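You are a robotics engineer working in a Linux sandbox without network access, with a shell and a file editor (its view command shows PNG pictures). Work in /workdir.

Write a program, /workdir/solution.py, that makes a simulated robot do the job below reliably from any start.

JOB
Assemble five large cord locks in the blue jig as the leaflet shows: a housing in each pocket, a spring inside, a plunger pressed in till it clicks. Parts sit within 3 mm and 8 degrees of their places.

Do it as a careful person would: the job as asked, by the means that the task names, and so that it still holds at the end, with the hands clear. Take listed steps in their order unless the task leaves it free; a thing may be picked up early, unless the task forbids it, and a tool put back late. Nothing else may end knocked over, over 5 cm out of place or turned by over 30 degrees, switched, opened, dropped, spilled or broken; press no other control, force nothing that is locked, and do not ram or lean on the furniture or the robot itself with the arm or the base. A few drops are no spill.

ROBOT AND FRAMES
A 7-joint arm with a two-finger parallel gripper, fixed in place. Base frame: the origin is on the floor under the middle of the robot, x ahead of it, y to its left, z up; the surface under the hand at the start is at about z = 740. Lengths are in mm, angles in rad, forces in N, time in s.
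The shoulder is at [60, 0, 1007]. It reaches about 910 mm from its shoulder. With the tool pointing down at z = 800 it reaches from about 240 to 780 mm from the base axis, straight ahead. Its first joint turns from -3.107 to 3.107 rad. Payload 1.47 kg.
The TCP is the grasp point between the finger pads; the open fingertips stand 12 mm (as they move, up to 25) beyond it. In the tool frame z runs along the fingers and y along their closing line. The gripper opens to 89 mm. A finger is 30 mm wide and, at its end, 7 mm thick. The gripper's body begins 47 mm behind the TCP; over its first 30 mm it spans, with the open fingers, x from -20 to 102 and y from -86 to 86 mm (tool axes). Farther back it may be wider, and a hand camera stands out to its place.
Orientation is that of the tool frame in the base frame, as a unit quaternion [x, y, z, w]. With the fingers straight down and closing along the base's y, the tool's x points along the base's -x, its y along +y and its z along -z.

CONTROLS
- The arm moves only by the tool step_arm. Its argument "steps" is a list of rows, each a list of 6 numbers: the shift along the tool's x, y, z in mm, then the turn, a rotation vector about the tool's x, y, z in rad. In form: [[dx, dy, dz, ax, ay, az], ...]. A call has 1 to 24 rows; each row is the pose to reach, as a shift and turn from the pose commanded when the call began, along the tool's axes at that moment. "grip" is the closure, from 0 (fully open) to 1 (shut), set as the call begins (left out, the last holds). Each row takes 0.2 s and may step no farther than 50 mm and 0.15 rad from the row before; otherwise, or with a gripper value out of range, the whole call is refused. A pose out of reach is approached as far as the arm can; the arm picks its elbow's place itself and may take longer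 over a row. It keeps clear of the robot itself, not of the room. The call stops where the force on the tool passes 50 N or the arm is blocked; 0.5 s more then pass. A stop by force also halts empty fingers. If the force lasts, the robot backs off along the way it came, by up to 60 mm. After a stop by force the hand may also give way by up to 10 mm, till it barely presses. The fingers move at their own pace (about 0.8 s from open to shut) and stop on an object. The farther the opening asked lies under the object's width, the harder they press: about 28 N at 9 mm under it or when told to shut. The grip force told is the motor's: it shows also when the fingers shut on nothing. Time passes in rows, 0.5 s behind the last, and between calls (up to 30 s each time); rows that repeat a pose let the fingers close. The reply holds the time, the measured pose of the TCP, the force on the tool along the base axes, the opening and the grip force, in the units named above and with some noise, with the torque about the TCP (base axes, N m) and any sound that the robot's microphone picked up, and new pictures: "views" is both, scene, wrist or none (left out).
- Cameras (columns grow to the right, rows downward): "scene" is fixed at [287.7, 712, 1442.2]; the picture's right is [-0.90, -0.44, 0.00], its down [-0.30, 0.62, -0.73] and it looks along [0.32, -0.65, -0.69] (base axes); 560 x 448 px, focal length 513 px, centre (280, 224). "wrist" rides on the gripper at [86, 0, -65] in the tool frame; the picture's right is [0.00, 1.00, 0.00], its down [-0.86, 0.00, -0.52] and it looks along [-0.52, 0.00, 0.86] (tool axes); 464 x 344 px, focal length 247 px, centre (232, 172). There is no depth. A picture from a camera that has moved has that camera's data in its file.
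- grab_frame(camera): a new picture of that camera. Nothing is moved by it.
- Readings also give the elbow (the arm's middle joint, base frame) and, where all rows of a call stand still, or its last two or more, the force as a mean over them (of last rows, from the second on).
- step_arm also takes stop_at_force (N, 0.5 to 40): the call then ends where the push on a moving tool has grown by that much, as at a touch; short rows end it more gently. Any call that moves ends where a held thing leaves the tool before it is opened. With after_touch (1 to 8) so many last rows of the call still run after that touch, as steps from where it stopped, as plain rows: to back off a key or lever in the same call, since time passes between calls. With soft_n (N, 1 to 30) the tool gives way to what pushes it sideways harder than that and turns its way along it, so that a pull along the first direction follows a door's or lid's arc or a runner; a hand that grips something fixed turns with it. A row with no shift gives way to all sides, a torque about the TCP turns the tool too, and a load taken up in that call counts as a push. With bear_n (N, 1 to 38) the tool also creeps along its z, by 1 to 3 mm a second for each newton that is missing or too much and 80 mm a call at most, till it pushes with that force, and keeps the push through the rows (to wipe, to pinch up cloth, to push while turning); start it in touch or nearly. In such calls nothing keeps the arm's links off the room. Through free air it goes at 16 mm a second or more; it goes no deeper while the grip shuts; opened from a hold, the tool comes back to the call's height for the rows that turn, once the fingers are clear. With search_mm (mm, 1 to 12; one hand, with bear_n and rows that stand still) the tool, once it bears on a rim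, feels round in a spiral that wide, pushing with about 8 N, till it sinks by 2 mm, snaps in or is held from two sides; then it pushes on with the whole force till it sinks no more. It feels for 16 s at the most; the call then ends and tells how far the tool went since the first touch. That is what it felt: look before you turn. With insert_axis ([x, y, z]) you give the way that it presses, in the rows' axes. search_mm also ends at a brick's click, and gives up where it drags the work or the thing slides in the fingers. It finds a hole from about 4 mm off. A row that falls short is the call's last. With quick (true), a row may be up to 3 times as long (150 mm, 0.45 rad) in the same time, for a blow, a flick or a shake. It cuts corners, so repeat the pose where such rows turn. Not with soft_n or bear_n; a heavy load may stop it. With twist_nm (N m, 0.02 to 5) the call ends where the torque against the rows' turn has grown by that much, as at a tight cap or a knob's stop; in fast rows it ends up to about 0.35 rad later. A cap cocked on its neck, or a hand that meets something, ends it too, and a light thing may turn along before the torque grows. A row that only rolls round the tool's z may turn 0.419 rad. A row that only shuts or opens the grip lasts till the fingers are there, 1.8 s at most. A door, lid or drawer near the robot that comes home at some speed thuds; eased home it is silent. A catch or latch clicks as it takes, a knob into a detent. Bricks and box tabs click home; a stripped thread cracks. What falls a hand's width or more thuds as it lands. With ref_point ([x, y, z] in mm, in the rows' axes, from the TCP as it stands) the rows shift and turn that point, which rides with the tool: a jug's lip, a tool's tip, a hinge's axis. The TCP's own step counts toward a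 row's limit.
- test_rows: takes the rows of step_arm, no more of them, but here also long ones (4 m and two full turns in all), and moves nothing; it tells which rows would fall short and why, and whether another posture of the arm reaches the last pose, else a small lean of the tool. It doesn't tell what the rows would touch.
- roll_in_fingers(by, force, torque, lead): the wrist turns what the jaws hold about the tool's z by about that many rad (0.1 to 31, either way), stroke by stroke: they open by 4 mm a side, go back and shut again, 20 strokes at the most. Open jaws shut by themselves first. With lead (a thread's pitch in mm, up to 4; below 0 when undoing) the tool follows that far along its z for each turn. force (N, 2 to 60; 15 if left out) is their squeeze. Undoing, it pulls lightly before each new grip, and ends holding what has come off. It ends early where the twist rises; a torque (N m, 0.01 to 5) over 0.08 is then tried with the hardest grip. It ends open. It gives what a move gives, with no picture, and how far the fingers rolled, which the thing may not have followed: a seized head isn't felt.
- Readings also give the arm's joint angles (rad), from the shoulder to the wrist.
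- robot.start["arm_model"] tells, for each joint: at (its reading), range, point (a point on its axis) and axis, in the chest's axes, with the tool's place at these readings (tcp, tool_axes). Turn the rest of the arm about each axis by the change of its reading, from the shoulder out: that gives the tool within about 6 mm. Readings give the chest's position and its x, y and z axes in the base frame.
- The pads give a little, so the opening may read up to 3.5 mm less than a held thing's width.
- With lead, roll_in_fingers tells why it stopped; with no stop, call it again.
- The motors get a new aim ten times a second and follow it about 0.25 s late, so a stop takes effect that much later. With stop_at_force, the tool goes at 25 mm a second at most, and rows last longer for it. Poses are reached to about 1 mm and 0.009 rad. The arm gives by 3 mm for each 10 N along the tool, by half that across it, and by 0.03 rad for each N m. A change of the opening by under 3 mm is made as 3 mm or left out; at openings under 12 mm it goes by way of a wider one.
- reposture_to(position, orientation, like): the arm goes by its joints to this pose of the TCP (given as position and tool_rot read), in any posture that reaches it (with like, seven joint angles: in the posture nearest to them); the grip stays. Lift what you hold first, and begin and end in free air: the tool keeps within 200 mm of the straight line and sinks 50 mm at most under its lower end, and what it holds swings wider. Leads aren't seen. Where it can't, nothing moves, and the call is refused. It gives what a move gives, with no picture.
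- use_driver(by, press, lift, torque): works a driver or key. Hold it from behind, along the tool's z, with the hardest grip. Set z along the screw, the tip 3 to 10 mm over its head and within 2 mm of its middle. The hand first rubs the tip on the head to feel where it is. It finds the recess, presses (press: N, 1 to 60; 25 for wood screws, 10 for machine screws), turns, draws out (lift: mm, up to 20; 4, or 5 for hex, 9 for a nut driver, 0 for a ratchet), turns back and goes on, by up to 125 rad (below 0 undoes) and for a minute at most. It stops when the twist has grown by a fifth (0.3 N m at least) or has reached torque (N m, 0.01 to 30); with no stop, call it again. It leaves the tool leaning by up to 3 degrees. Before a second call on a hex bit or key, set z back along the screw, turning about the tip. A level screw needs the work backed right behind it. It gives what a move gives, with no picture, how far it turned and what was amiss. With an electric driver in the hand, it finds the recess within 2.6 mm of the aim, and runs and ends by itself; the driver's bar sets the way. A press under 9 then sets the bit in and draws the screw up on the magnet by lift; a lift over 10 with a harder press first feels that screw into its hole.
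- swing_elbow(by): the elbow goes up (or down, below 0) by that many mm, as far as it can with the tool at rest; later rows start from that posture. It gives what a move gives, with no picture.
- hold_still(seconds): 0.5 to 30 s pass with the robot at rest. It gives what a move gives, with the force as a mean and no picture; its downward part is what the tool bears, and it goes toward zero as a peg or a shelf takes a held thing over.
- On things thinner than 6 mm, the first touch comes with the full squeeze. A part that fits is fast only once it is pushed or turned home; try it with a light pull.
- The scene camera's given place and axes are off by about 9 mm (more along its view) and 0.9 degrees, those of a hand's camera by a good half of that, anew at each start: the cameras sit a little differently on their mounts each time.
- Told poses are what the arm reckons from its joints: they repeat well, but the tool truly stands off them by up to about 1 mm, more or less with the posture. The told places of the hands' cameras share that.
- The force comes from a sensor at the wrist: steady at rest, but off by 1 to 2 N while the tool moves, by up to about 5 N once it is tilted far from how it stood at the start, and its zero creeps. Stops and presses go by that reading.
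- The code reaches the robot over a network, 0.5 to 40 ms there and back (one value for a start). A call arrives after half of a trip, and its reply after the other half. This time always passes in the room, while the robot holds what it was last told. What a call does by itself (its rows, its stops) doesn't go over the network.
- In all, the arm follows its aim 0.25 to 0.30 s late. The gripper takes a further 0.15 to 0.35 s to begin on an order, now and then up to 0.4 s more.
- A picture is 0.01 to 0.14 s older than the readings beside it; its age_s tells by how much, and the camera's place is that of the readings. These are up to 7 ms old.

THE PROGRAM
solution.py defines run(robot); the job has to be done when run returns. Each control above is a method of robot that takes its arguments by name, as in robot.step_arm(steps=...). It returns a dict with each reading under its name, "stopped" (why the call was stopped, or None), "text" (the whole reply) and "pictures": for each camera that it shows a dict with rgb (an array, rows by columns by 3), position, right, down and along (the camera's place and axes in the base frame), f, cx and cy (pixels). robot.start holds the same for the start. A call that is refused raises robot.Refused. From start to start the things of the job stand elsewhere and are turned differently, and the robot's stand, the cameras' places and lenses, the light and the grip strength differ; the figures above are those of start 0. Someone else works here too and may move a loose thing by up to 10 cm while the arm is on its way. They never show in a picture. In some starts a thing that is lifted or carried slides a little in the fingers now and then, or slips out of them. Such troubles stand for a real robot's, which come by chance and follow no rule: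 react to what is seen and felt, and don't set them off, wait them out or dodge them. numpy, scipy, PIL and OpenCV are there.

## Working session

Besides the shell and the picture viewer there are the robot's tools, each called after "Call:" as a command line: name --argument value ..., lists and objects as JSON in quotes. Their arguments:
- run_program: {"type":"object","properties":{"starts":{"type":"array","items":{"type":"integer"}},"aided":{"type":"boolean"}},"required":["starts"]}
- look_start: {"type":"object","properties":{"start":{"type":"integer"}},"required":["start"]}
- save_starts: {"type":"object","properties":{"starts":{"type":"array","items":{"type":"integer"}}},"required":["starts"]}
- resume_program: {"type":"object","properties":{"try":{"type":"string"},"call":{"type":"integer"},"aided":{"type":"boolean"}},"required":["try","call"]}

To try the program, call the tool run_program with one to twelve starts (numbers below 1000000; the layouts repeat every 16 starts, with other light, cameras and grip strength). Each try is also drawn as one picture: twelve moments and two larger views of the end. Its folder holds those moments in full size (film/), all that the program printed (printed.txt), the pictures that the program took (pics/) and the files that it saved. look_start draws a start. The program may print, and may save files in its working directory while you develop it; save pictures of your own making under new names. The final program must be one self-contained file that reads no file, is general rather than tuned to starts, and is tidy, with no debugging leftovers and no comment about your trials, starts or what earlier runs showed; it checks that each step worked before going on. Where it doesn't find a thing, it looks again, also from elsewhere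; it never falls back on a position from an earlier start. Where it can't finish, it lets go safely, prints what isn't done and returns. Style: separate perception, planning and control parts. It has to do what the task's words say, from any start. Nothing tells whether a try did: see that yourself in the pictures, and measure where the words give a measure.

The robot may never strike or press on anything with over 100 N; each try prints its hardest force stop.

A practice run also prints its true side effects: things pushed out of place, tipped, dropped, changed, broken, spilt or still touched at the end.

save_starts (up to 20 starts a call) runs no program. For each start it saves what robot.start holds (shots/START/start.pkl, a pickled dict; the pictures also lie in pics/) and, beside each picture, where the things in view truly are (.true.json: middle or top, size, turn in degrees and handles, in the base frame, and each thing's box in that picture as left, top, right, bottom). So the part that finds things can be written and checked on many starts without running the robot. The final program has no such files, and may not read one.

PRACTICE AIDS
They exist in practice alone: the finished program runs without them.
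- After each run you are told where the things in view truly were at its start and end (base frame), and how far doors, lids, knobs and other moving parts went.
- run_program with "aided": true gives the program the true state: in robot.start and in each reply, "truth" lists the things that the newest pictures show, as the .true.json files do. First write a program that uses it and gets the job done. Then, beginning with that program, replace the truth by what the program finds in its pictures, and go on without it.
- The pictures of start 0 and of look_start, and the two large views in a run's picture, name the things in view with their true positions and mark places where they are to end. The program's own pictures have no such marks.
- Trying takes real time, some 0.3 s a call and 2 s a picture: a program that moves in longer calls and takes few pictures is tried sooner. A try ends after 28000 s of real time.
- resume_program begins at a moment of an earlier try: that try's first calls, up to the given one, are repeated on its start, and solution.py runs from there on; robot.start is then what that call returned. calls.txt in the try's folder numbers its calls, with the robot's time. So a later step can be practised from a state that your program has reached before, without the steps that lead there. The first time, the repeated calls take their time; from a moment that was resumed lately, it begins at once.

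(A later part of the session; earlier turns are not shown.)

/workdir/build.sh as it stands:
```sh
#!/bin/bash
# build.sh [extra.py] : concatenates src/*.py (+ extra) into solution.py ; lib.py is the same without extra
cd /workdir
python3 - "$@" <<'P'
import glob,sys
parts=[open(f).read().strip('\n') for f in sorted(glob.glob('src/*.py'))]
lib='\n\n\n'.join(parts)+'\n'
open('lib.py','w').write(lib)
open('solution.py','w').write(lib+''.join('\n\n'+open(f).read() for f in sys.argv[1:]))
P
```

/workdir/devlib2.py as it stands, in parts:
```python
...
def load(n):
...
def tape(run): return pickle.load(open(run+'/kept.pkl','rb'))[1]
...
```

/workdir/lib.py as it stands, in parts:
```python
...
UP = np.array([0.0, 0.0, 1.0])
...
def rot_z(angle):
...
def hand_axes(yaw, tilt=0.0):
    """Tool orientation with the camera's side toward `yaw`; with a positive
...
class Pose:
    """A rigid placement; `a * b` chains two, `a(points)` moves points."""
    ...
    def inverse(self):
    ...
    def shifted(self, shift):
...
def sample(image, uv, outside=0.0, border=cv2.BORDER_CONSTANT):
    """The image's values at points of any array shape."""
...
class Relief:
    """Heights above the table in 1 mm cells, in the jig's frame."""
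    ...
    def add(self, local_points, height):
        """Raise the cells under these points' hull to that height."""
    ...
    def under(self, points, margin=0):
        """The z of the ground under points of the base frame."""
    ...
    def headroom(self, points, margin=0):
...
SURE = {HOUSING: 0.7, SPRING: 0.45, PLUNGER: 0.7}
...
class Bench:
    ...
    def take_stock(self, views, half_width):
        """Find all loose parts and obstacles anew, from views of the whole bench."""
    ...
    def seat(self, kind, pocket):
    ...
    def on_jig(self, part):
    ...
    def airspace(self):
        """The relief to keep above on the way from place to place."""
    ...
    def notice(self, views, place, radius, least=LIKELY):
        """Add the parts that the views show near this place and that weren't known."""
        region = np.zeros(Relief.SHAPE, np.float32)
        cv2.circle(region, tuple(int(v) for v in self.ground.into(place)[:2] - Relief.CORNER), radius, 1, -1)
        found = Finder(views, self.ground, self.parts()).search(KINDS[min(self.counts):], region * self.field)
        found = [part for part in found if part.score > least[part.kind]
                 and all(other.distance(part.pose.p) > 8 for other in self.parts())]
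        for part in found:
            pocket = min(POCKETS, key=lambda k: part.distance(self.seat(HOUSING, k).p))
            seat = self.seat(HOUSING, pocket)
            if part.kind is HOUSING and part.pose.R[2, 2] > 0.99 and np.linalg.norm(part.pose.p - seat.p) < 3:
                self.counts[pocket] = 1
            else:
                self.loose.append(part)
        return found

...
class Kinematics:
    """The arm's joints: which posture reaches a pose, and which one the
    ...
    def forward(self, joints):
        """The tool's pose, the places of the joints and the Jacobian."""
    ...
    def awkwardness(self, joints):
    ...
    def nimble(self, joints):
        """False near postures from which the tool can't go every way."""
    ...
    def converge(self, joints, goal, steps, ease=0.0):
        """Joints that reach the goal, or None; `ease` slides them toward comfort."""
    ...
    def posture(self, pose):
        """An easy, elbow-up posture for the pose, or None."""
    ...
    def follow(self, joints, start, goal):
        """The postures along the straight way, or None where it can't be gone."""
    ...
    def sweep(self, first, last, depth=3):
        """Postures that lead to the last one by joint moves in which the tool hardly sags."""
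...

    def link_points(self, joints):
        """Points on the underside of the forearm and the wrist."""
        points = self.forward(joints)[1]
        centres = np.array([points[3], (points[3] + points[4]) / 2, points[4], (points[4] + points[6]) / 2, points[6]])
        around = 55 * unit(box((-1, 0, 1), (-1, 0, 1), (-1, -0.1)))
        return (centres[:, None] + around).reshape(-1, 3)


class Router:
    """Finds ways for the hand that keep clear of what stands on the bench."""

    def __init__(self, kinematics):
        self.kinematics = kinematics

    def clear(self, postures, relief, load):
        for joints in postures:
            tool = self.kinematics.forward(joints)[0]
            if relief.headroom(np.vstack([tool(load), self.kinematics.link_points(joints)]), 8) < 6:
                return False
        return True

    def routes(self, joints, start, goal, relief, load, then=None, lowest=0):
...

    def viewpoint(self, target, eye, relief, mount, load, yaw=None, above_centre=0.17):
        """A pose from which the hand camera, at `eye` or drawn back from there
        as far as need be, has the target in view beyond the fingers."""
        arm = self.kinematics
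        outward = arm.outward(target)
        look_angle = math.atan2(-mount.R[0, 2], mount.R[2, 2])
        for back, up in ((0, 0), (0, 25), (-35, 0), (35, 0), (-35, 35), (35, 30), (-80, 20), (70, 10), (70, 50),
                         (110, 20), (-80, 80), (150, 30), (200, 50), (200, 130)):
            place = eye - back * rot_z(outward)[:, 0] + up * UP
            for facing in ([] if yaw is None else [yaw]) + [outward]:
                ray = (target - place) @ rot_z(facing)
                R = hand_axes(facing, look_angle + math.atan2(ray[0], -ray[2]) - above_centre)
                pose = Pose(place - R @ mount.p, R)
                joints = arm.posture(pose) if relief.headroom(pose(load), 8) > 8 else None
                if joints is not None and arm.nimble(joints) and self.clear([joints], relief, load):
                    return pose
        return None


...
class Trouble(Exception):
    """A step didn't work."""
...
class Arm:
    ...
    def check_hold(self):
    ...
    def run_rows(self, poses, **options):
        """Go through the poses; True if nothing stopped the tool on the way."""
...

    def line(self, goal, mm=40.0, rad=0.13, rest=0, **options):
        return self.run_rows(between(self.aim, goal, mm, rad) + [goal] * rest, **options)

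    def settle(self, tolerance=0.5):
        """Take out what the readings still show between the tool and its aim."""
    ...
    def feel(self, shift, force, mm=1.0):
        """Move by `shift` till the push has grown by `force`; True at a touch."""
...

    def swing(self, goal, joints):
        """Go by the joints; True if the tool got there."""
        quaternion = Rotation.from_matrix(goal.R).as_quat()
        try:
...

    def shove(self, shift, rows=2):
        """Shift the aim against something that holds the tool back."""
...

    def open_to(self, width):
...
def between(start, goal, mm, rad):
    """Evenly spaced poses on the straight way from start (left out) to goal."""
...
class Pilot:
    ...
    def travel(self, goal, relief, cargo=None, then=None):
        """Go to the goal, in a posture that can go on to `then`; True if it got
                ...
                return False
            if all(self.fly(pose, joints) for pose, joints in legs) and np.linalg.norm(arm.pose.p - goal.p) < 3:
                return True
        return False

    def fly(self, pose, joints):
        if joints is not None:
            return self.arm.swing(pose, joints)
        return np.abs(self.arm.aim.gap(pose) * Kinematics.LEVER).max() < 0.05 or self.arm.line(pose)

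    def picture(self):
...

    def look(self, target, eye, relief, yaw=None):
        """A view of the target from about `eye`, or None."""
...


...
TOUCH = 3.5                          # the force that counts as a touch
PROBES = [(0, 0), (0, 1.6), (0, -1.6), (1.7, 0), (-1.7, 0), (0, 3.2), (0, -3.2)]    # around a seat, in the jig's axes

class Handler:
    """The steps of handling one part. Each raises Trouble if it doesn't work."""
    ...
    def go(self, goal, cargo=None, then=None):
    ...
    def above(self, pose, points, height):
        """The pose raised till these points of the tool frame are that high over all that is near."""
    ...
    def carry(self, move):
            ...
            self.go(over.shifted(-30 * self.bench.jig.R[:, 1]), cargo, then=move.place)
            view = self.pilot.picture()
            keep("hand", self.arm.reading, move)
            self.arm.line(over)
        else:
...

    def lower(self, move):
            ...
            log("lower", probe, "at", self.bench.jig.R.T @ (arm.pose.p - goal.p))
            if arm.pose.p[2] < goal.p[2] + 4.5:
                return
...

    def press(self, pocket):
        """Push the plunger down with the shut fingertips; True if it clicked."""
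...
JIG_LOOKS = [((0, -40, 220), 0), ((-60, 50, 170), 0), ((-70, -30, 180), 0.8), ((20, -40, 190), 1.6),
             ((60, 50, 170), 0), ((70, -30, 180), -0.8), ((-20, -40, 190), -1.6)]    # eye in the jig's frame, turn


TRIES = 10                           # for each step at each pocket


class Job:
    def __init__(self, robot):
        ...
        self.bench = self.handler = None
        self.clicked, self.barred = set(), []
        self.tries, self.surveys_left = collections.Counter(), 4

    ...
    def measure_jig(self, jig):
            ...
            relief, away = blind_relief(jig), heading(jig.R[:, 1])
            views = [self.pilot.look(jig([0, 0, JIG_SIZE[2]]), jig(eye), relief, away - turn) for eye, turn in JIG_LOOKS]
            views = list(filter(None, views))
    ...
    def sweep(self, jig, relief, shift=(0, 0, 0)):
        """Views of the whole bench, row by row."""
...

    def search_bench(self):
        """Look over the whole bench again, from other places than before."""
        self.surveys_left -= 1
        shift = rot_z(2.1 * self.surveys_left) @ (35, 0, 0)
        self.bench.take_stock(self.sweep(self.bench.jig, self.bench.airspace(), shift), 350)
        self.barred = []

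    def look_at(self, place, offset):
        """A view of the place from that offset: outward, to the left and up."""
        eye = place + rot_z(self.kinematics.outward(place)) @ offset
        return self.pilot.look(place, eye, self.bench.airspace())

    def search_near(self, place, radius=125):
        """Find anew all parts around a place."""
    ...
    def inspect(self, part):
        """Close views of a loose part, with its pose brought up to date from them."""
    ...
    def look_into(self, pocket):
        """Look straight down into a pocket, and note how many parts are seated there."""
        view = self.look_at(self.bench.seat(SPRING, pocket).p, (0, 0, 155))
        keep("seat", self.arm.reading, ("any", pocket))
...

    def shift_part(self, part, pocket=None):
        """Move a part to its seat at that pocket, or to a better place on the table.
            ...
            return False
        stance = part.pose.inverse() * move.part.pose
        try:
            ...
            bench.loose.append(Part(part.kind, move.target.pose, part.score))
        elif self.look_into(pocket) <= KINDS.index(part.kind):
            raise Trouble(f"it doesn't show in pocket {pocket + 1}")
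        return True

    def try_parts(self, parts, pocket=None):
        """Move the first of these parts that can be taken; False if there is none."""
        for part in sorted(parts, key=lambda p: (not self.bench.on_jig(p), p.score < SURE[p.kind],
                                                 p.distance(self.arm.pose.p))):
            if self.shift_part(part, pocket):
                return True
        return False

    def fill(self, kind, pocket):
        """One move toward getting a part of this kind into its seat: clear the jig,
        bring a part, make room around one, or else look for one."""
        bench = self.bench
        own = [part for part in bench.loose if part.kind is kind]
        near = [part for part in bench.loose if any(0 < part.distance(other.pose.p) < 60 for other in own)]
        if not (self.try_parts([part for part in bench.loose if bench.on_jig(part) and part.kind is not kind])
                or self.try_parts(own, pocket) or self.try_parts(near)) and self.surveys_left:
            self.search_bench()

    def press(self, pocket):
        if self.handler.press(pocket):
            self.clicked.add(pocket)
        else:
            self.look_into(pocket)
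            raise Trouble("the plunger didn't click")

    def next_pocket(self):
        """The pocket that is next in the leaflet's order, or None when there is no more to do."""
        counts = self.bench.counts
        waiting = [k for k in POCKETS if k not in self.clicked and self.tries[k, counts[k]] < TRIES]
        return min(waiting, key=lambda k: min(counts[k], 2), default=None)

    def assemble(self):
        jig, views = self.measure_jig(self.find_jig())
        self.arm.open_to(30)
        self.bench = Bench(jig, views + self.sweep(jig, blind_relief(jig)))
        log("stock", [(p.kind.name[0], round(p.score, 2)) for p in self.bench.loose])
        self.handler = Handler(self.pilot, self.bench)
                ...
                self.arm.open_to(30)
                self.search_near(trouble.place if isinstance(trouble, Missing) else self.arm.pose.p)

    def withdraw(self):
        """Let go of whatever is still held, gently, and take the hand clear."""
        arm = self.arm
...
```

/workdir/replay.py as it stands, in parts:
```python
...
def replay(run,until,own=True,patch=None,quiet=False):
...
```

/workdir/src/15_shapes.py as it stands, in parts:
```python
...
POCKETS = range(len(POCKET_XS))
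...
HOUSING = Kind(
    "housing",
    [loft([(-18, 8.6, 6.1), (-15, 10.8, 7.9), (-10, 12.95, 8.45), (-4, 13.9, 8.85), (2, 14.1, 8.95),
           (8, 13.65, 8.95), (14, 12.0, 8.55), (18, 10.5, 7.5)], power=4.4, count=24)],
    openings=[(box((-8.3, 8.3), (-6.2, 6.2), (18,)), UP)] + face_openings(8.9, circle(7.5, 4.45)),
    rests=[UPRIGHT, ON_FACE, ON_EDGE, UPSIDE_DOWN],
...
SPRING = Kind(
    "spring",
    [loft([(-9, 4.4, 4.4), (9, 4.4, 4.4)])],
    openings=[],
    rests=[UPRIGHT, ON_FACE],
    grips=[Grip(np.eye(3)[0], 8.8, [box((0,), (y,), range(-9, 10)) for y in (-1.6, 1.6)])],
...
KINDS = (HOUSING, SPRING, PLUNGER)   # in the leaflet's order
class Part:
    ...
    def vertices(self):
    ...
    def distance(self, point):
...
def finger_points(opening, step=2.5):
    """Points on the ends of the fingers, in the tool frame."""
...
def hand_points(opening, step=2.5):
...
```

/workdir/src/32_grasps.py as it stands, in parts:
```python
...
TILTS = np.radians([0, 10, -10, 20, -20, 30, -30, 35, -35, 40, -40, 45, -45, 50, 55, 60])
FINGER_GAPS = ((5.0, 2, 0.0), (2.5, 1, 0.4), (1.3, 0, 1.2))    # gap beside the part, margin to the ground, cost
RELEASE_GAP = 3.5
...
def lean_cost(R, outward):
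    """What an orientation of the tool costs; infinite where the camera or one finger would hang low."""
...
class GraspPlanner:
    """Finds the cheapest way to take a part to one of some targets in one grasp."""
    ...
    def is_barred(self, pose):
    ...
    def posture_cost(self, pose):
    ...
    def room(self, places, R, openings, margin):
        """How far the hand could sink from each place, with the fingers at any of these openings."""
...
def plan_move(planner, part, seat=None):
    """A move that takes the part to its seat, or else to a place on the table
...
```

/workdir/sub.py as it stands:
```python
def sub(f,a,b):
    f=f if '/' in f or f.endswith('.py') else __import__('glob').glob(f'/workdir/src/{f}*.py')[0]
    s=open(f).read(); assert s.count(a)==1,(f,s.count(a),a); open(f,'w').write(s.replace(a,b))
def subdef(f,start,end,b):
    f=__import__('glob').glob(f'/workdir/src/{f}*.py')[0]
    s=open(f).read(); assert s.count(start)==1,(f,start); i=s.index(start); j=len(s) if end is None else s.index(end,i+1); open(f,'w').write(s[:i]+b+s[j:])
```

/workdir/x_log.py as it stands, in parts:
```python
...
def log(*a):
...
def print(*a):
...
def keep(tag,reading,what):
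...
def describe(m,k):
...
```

```bash
cd /workdir && cat > t_glide.py <<'E'
from devlib2 import *
rows=pickle.load(open('v/ref.pkl','rb')); seen=set()
for r in rows:
    if r[0] and (r[1],r[2]//3) not in seen:
        seen.add((r[1],r[2]//3)); k=Kinematics(tape('runs/016_'+r[1])[0]); q0,q1=r[-2:]; q=q0; big=0
        for qq in np.linspace(q0,q1,2+int(np.abs(q1-q0).max()/0.03))[1:]:
            n=k.converge(q,k.forward(qq)[0],8)
            if n is None: print('stuck'); break
            big=max(big,np.abs(n-q).max()); q=n
        print(r[1],r[2],q1,q,round(big,2),round(k.awkwardness(q1),2),round(k.awkwardness(q),2))
E
python3 t_glide.py; timeout 500 python3 t_plan.py 11 | cut -c1-150
```

```text
start12 793 [-0.68  0.2   0.59  2.48  0.28 -0.12  2.72] [-0.19  0.19  0.21  2.37  1.15 -0.04  1.98] 0.04 0.76 0.62
start13 849 [ 0.83  0.37 -0.17  2.6   0.74 -0.79 -0.09] [ 0.96  0.38 -0.3   2.61  0.71 -0.76 -0.03] 0.03 0.22 0.27
start13 1087 [ 0.39  0.   -0.14  2.68 -0.18 -0.13 -0.68] [ 0.16  0.    0.07  2.68 -0.24 -0.12 -0.63] 0.05 0.04 0.04
start13 1090 [ 0.98  0.02 -0.23  2.44  1.4  -0.6  -0.86] [ 0.79  0.02 -0.03  2.44  1.4  -0.6  -0.86] 0.03 0.76 0.71
start13 1570 [ 1.02  0.04 -0.79  2.67 -0.16 -0.16 -1.61] [ 0.84  0.06 -0.76  2.6  -0.89 -0.15 -0.99] 0.05 0.72 0.88
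start6 881 [ 0.66  0.18 -0.11  2.67  0.72 -0.63 -0.23] [ 0.83  0.18 -0.3   2.68  0.68 -0.61 -0.18] 0.06 0.2 0.25
start6 1027 [ 0.62  0.25 -0.1   2.67  0.63 -0.68 -0.14] [ 0.56  0.25 -0.03  2.67  0.65 -0.68 -0.17] 0.03 0.15 0.15
start6 1154 [ 0.63  0.25 -0.1   2.67  0.64 -0.67 -0.15] [ 0.75  0.25 -0.23  2.68  0.6  -0.66 -0.1 ] 0.05 0.15 0.18
start6 1156 [ 0.66  0.18 -0.12  2.67  0.73 -0.61 -0.24] [ 0.82  0.18 -0.28  2.67  0.69 -0.6  -0.2 ] 0.1 0.2 0.25
start7 1194 [ 0.86  0.38 -0.18  2.59  0.76 -0.78 -0.1 ] [ 0.94  0.38 -0.26  2.59  0.74 -0.76 -0.06] 0.06 0.23 0.26
start7 1197 [ 1.01  0.04 -0.25  2.43  1.39 -0.61 -0.85] [ 0.54  0.04  0.22  2.43  1.39 -0.62 -0.86] 0.07 0.76 0.75
start7 1333 [ 0.77  0.04 -0.27  2.61  0.93 -0.13  0.58] [ 0.74  0.04 -0.24  2.61  0.9  -0.13  0.61] 0.03 0.38 0.35
start7 1336 [ 1.01  0.03 -0.24  2.43  1.39 -0.61 -0.85] [ 0.44  0.04  0.33  2.43  1.39 -0.62 -0.86] 0.08 0.76 0.81
start7 1414 [ 0.69  0.01 -0.39  2.67 -0.19 -0.11 -0.67] [ 0.71  0.01 -0.41  2.67 -0.2  -0.11 -0.66] 0.03 0.18 0.2
start7 1416 [ 0.89  0.3  -0.2   2.59  0.83 -0.73 -0.18] [ 1.05  0.31 -0.36  2.6   0.79 -0.7  -0.12] 0.03 0.28 0.35
layout 11
  s [-92   4  15] r657 STAGE upright sq8.8 gap1.3 tilt  35 yaw  -15 -> tilt  35 yaw    0 tip[ 0. -6.  7.] drop0.0 cost2.49 3s
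  h [97 39 18] r669 direct sq17.9 gap5.0 tilt   0 yaw   65 -> tilt   0 yaw   75 tip[0. 0. 5.] drop0.0 cost0.19 0s
  h [177 -97  18] r542 direct sq17.9 gap5.0 tilt   0 yaw   74 -> tilt   0 yaw   79 tip[ 0.  0. -1.] drop0.0 cost0.10 0s
  h [-141 -192   18] r490 direct sq17.9 gap5.0 tilt   0 yaw   53 -> tilt   0 yaw   83 tip[ 0.  0. -1.] drop0.0 cost0.08 0s
  h [-143  -68   18] r605 direct sq17.9 gap5.0 tilt   0 yaw   83 -> tilt   0 yaw   87 tip[ 0.  0. -1.] drop0.0 cost0.14 0s
  h [187   1  18] r640 direct sq17.9 gap5.0 tilt   0 yaw  -72 -> tilt   0 yaw  -89 tip[ 0.  0. -1.] drop0.0 cost0.12 0s
  s [ 120 -180    9] r452 direct sq8.8 gap5.0 tilt   0 yaw    5 -> tilt   0 yaw  -15 tip[0. 0. 1.] drop24.0 cost0.11 0s
  s [ -12 -147    9] r492 direct sq8.8 gap5.0 tilt   0 yaw    4 -> tilt   0 yaw  -11 tip[0. 0. 1.] drop24.0 cost0.11 0s
  s [  39 -190    9] r442 direct sq8.8 gap5.0 tilt   0 yaw   -5 -> tilt   0 yaw   -7 tip[0. 0. 1.] drop24.0 cost0.11 0s
  s [ -51 -114    9] r532 direct sq8.8 gap5.0 tilt   0 yaw    1 -> tilt   0 yaw   -3 tip[0. 0. 1.] drop24.0 cost0.11 0s
  s [12 48  9] r681 direct sq8.8 gap5.0 tilt   0 yaw   -6 -> tilt   0 yaw    1 tip[0. 0. 1.] drop24.0 cost0.11 0s
  p [   7 -206    4] r430 STAGE on its face sq13.7 gap5.0 tilt   0 yaw  -12 -> tilt   0 yaw  -90 tip[ 0. -2.  1.] drop0.0 cost1.60 4s
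  p [ -10 -190    4] r449 direct sq13.7 gap5.0 tilt -35 yaw   88 -> tilt  55 yaw  -16 tip[-0.  6.  1.] drop4.1 cost1.09 1s
  p [-88 -81   4] r574 direct sq13.7 gap5.0 tilt -35 yaw -136 -> tilt  55 yaw  -12 tip[-0.  6.  1.] drop4.1 cost1.45 3s
  p [-178   22    4] r701 STAGE on its face sq13.7 gap5.0 tilt   0 yaw   87 -> tilt   0 yaw    0 tip[ 0. -2.  2.] drop0.0 cost1.43 3s
  p [ -10 -190    4] r449 direct sq13.7 gap5.0 tilt -40 yaw    0 -> tilt  50 yaw   -7 tip[0. 7. 1.] drop3.2 cost0.93 0s
  p [193  91   4] r730 STAGE on its face sq13.7 gap5.0 tilt  10 yaw    3 -> tilt  10 yaw  -91 tip[0. 0. 3.] drop0.0 cost1.69 4s
  p [ -10 -190    4] r449 direct sq13.7 gap5.0 tilt -40 yaw   88 -> tilt  50 yaw   -3 tip[0. 7. 1.] drop3.2 cost1.06 0s
  p [-157  131    4] r797 STAGE on its face SKEW30.8 gap5.0 tilt  30 yaw  -18 -> tilt  30 yaw  -90 tip[-12.   4.  -0.] drop0.0 cost2.76 4s
  p [ -10 -190    4] r449 direct sq13.7 gap5.0 tilt -40 yaw    0 -> tilt  50 yaw    1 tip[0. 7. 1.] drop3.2 cost0.92 0s
```

```bash
cd /workdir && python3 - <<'E'
from sub import *
sub('32',"FINGER_GAPS = ((5.0, 2, 0.0), (2.5, 1, 0.4), (1.3, 0, 1.2))    # gap beside the part, margin to the ground, cost",
"FINGER_GAPS = ((5.0, 2, 0.0), (2.5, 1, 0.4), (2.0, 0, 0.9), (1.3, 0, 1.3))    # gap to the part, margin, cost")
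open('/workdir/src/32_grasps.py','a').write('''

def plan_drag(planner, part):
    """For a part that the fingers can't get around: the poses between which the
    shut fingertips, bearing on its top, draw it into the open. None if there are none."""
    relief, fingers = planner.relief, finger_points(0)
    bottom, top = part.vertices[:, 2].min(), np.r_[part.pose.p[:2], part.vertices[:, 2].max()]
    space = cv2.distanceTransform((relief.heights < 4.5).astype(np.uint8), cv2.DIST_L2, 5)
    ways = [np.arange(0, 31, 2)[:, None] * rot_z(angle)[:, 0] for angle in np.arange(24) * math.pi / 12]
    ways = [way for way in ways if relief.under(top + way[2:], 2).max() < bottom + 3]
    merits = [min(sample(space, relief.into(top + way[-1:])[:, :2] - Relief.CORNER)[0], 30) for way in ways]
    options = []
    for yaw, tilt in itertools.product(np.arange(24) * math.pi / 12, np.radians([0, 20, -20, 40, -40])):
        R = hand_axes(yaw, tilt)
        heights = fingers @ R[2]
        start = Pose(top - R @ fingers[heights < heights.min() + 0.3].mean(axis=0), R)
        options += [(lean_cost(R, planner.kinematics.outward(top)) - 0.1 * merit, start, way)
                    for way, merit in zip(ways, merits) if merit > 6 and not planner.is_barred(start)]
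    for _, start, way in sorted(options, key=lambda option: option[0]):
        if planner.room(start.p + way, start.R, (0,), 1).min() > 0.5 and planner.posture_cost(start) < 1:
            return start, start.shifted(way[-1])
    return None
''')
sub('30','''    def link_points(self, joints):''','''    def trace(self, first, last):
        """Poses of the tool along a joint move."""
        return [self.forward(joints)[0] for joints in np.linspace(first, last, 3 + int(np.abs(last - first).max() / 0.05))]

    def link_points(self, joints):''')
subdef('30','    def viewpoint(self',None,'''    def viewpoint(self, target, eye, relief, mount, load, yaw=None, overhead=False):
        """A pose from which the hand camera, at `eye` or as near there as may be, has the target
        in view beyond the fingers. For a view from `overhead` the hand turns rather than shifts."""
        arm = self.kinematics
        outward = arm.outward(target)
        look_angle = math.atan2(-mount.R[0, 2], mount.R[2, 2])
        if overhead:
            options = itertools.product(((0, 0), (0, 30), (0, 60)), outward + np.array([0, 0.8, -0.8]), (0.17, 0.3, 0.42))
        else:
            options = itertools.product(self.EYE_SHIFTS, ([] if yaw is None else [yaw]) + [outward], (0.17,))
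        for (back, up), facing, above_centre in options:
            place = eye - back * rot_z(outward)[:, 0] + up * UP
            ray = (target - place) @ rot_z(facing)
            R = hand_axes(facing, look_angle + math.atan2(ray[0], -ray[2]) - above_centre)
            pose = Pose(place - R @ mount.p, R)
            joints = arm.posture(pose) if relief.headroom(pose(load), 8) > 8 else None
            if joints is not None and arm.nimble(joints) and self.clear([joints], relief, load):
                return pose
        return None
''')
sub('30','''    """Finds ways for the hand that keep clear of what stands on the bench."""
''','''    """Finds ways for the hand that keep clear of what stands on the bench."""

    EYE_SHIFTS = ((0, 0), (0, 25), (-35, 0), (35, 0), (-35, 35), (35, 30), (-80, 20), (70, 10), (70, 50),
                  (110, 20), (-80, 80), (150, 30), (200, 50), (200, 130))    # toward the robot, and up
''')
subdef('40','    def swing(self','    def shove','''    def swing(self, goal, joints, trace=()):
        """Go by the joints or, if the robot won't, through the poses that this would `trace`;
        True if the tool got there."""
        quaternion = Rotation.from_matrix(goal.R).as_quat()
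        try:
            self.reading = self.robot.reposture_to(
                position=goal.p.tolist(), orientation=quaternion.tolist(), like=joints.tolist())
        except self.robot.Refused:
            log("refused", self.joints, joints)
            stops = [self.aim, *trace[1:-1], goal]
            return bool(trace) and self.run_rows([pose for a, b in zip(stops, stops[1:]) for pose in between(a, b, 30, 0.12)])
        arrived = not self.reading["stopped"] and np.linalg.norm(self.pose.p - goal.p) < 8
        self.aim = goal if arrived else self.pose
        self.check_hold()
        return arrived

''')
sub('40','''    def line(self, goal, mm=40.0, rad=0.13, rest=0, **options):
        return self.run_rows(between(self.aim, goal, mm, rad) + [goal] * rest, **options)''','''    def line(self, goal, mm=40.0, **options):
        return self.run_rows(between(self.aim, goal, mm, 0.13), **options)''')
sub('45','''            if all(self.fly(pose, joints) for pose, joints in legs) and np.linalg.norm(arm.pose.p - goal.p) < 3:
                return True''','''            if all(self.fly(pose, joints) for pose, joints in legs) and np.linalg.norm(arm.pose.p - goal.p) < 3 \\
                    and (then is None or self.kinematics.follow(arm.joints, goal, then)):
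                return True
            log("again", arm.joints, arm.pose.p - goal.p)''')
sub('45',"return self.arm.swing(pose, joints)","return self.arm.swing(pose, joints, self.kinematics.trace(self.arm.joints, joints))")
subdef('45','    def look(self',None,'''    def look(self, target, eye, relief, **wishes):
        """A view of the target from about `eye`, or None."""
        pose = self.router.viewpoint(target, eye, relief, self.camera.mount, hand_points(self.arm.opening, 8), **wishes)
        return self.picture() if pose is not None and self.travel(pose, relief) else None
''')
sub('50',"PROBES = [(0, 0), (0, 1.6), (0, -1.6), (1.7, 0), (-1.7, 0), (0, 3.2), (0, -3.2)]    # around a seat, in the jig's axes",
"PROBES = [(0, 0), (0, -1.6), (0, 1.6), (1.7, 0), (-1.7, 0), (0, 0), (0, -3.2), (0, 3.2)]    # around a seat, in the jig's axes")
sub('50',"            if arm.pose.p[2] < goal.p[2] + 4.5:","            if arm.pose.p[2] < goal.p[2] + max(move.target.drop - move.drop + 2, 4.5):")
sub('50','''            view = self.pilot.picture()
            keep("hand", self.arm.reading, move)
''','''            keep("hand", self.pilot.picture() and self.arm.reading, move)
''')
sub('50','''    def press(self, pocket):''','''    def drag(self, start, end):
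        """Bear lightly on a part with the shut fingertips and draw it along."""
        arm = self.arm
        arm.open_to(0)
        self.go(self.above(start, finger_points(0), 10), then=start)
        arm.settle()
        touched = arm.feel(start.p - 3 * UP - arm.aim.p, TOUCH)
        log("drag touch", touched, arm.pose.p - start.p)
        if touched and arm.pose.p[2] < start.p[2] + 3:
            arm.shove(-0.8 * UP)
            arm.feel(end.p - start.p, 3 * TOUCH, mm=2.0)
            log("dragged", arm.pose.p - end.p, arm.force)
        arm.line(arm.aim.shifted(UP * 35), mm=12.0)

    def press(self, pocket):''')
sub('60',"relief, away - turn) for","relief, yaw=away - turn) for")
subdef('60','    def look_at(self','    def search_near','''    def look_at(self, place, offset, **wishes):
        """A view of the place from that offset: outward, to the left and up."""
        eye = place + rot_z(self.kinematics.outward(place)) @ offset
        return self.pilot.look(place, eye, self.bench.airspace(), **wishes)

''')
sub('60',"self.bench.seat(SPRING, pocket).p, (0, 0, 155))","self.bench.seat(SPRING, pocket).p, (0, 0, 155), overhead=True)")
subdef('60','    def search_bench(self','    def look_at','''    def search_bench(self):
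        """Look into the pockets and over the whole bench again, from other places than before."""
        self.surveys_left -= 1
        for pocket in set(POCKETS) - self.clicked:
            self.look_into(pocket)
        shift = rot_z(2.1 * self.surveys_left) @ (35, 0, 0)
        self.bench.take_stock(self.sweep(self.bench.jig, self.bench.airspace(), shift), 350)
        log("stock", [(p.kind.name[0], p.pose.p.round(), round(p.score, 2)) for p in self.bench.loose])
        self.barred = []

''')
subdef('60','    def shift_part(self','        stance = ','''    def planner(self, part):
        return GraspPlanner(self.kinematics, self.bench.relief(without=part), self.barred)

    def shift_part(self, part, pocket):
        """Move a part to its seat, if this pocket is due to get it, or to a better
        place on the table. False if there is no way to take it."""
        bench, handler = self.bench, self.handler
        views, due = self.inspect(part), part.kind is KINDS[bench.counts[pocket]]
        move = plan_move(self.planner(part), part, bench.seat(part.kind, pocket) if due else None)
        log(part.kind.name, pocket, part.pose.p, part.score, describe(move, self.kinematics))
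        if move is None:
            return False
''')
subdef('60','        elif self.look_into(pocket) <= KINDS','    def press(self','''        elif self.look_into(pocket) <= KINDS.index(part.kind):
            raise Trouble(f"it doesn't show in pocket {pocket + 1}")
        else:
            self.barred, self.failures = [], [place for place in self.failures if part.distance(place) > 8]
        return True

    def drag_part(self, part, pocket):
        """Draw a part out of a tight spot. False if there is no way to."""
        way = plan_drag(self.planner(part), part) if part.lying and part in self.bench.loose else None
        log("drag", part.kind.name, part.pose.p, way and (way[1].p - way[0].p, way[0].R[:, 2]))
        if way is None:
            return False
        self.failures.append(part.pose.p)
        self.barred.append(way[0])
        self.handler.drag(*way)
        self.arm.open_to(30)
        self.search_near(part.pose.p, 70)
        return True

    def options(self, kind):
        """What may be done toward seating a part of this kind, as (rank, action, part): clear the jig,
        bring a part, make room around one or draw it out. Doubts and failures set an option back."""
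        own = [part for part in self.bench.loose if part.kind is kind]
        for part in self.bench.loose:
            setback = 2.5 * sum(part.distance(place) < 8 for place in self.failures) \\
                + 20 * max(0.0, SURE[part.kind] - part.score) + part.distance(self.arm.pose.p) / 1000
            if self.bench.on_jig(part):
                yield from ((setback, self.shift_part, part), (setback + 1, self.drag_part, part))
            elif part in own:
                yield from ((setback + 2, self.shift_part, part), (setback + 6, self.drag_part, part))
            elif any(part.distance(other.pose.p) < 55 for other in own):
                yield setback + 5, self.shift_part, part

    def fill(self, kind, pocket):
        """One move toward getting a part of this kind into its seat, or else a search for one."""
        for rank, action, part in sorted(self.options(kind), key=lambda option: option[0]):
            if rank > 7 + 2 * (SURVEYS - self.surveys_left) and self.surveys_left:
                break
            try:
                if action(part, pocket):
                    return
            except Trouble:
                self.failures.append(part.pose.p)
                raise
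        if self.surveys_left:
            self.search_bench()

''')
sub('60','''TRIES = 10                           # for each step at each pocket
''','''TRIES = 16                           # for each step at each pocket
SURVEYS = 4                          # further searches of the whole bench
''')
sub('60',"""-1.6)]    # eye in the jig's frame, turn


""","""-1.6)]    # eye in the jig's frame, turn
""")
sub('60','''        self.clicked, self.barred = set(), []
        self.tries, self.surveys_left = collections.Counter(), 4''','''        self.clicked, self.tries, self.surveys_left = set(), collections.Counter(), SURVEYS
        self.barred, self.failures = [], []      # poses of the tool, and places of parts, at which a try failed''')
sub('60','''                self.search_near(trouble.place if isinstance(trouble, Missing) else self.arm.pose.p)
''','''                self.search_near(trouble.place if isinstance(trouble, Missing) else self.arm.pose.p)
                if not isinstance(trouble, (Missing, Blocked)):
                    self.look_into(pocket)
''')
E
./build.sh x_log.py; cat > t_drag.py <<'E'
from replay import *
job,G=replay('runs/016_start10',820,quiet=True)
import pickle,lib,time
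from devlib2 import *
b=job.bench; J=Pose(b.jig.p,b.jig.R)
conv=lambda p:Part({k.name:k for k in KINDS}[p.kind.name],Pose(p.pose.p,p.pose.R),p.score)
part=[p for p in b.loose if b.on_jig(p)][0]
rel=Relief(J,b.relief(without=part).heights); k=Kinematics(job.robot.start)
pickle.dump(((J.p,J.R),rel.heights,(part.pose.p,part.pose.R)),open('v/drag.pkl','wb'))
t=time.time(); w=plan_drag(GraspPlanner(k,rel),conv(part)); print(time.time()-t,w and (J.inverse()(w[0].p),J.inverse()(w[1].p),J.R.T@w[0].R))
E
time python3 t_drag.py
```

```text
Pocket 2, housing: it is gone from its place; looking again.
Pocket 2, plunger: it slipped out of the fingers; looking again.
Pocket 2, plunger: it slipped out of the fingers; looking again.
Pocket 3, plunger: it slipped out of the fingers; looking again.
0.07960057258605957 (array([ 21.93, -16.18,  58.05]), array([ 21.87, -46.18,  58.05]), array([[-0.47,  0.87,  0.17],
       [ 0.81,  0.5 , -0.3 ],
       [-0.34,  0.  , -0.94]]))
real	1m32.404s
user	1m36.559s
sys	0m2.633s
```

```bash
cd /workdir && python3 - <<'E'
from sub import *
sub('60'," if part.lying and part in self.bench.loose else None"," if part.lying else None")
sub('28','''        found = [part for part in found if part.score > least[part.kind]
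''','''        empty = [self.seat(HOUSING, pocket).p for pocket in POCKETS if not self.counts[pocket]]    # these hide much
        found = [part for part in found
                 if part.score > least[part.kind] * (0.65 if any(part.distance(seat) < 12 for seat in empty) else 1)
''')
sub('x_log.py',">1700",">2300")
E
cat > x_chaos.py <<'E'
import random
_carry=Handler.carry; SEEN=collections.Counter()
def carry(self,move):
    n=int(os.getcwd().split('start')[-1]); k=move.part.kind.name
    if n in CHAOS and move.target.exact:
        SEEN[k]+=1; rnd=random.Random(f'{n}{k}{SEEN[k]}{SALT}')
        if SEEN[k] in ((3,) if k=='housing' else (2,5)):
            cargo=move.hold.inverse()(move.part.kind.vertices); load=np.vstack([cargo,finger_points(move.opening)])
            over=self.above(move.place,load,10).shifted(self.bench.jig.R@(rnd.uniform(-35,35),rnd.uniform(-30,35),rnd.uniform(5,25)))
            if self.pilot.travel(over,self.bench.airspace(),cargo):
                self.arm.open_to(self.arm.held+8); self.pilot.picture(); P=(over*move.hold.inverse()).p
                T=[t for t in self.arm.reading.get('truth') or [] if t['name']=='large '+k]
                log('CHAOS from',self.bench.ground.into(P).round(),[(self.bench.ground.into(t['centre']).round(),t['tilt']) for t in T if np.linalg.norm((t['centre']-P)[:2])<90])
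                raise Trouble('test drop')
    _carry(self,move)
Handler.carry=carry
CHAOS=(0,1,2,4); SALT=0
E
./build.sh x_log.py x_chaos.py
```

```text
(no output)
```

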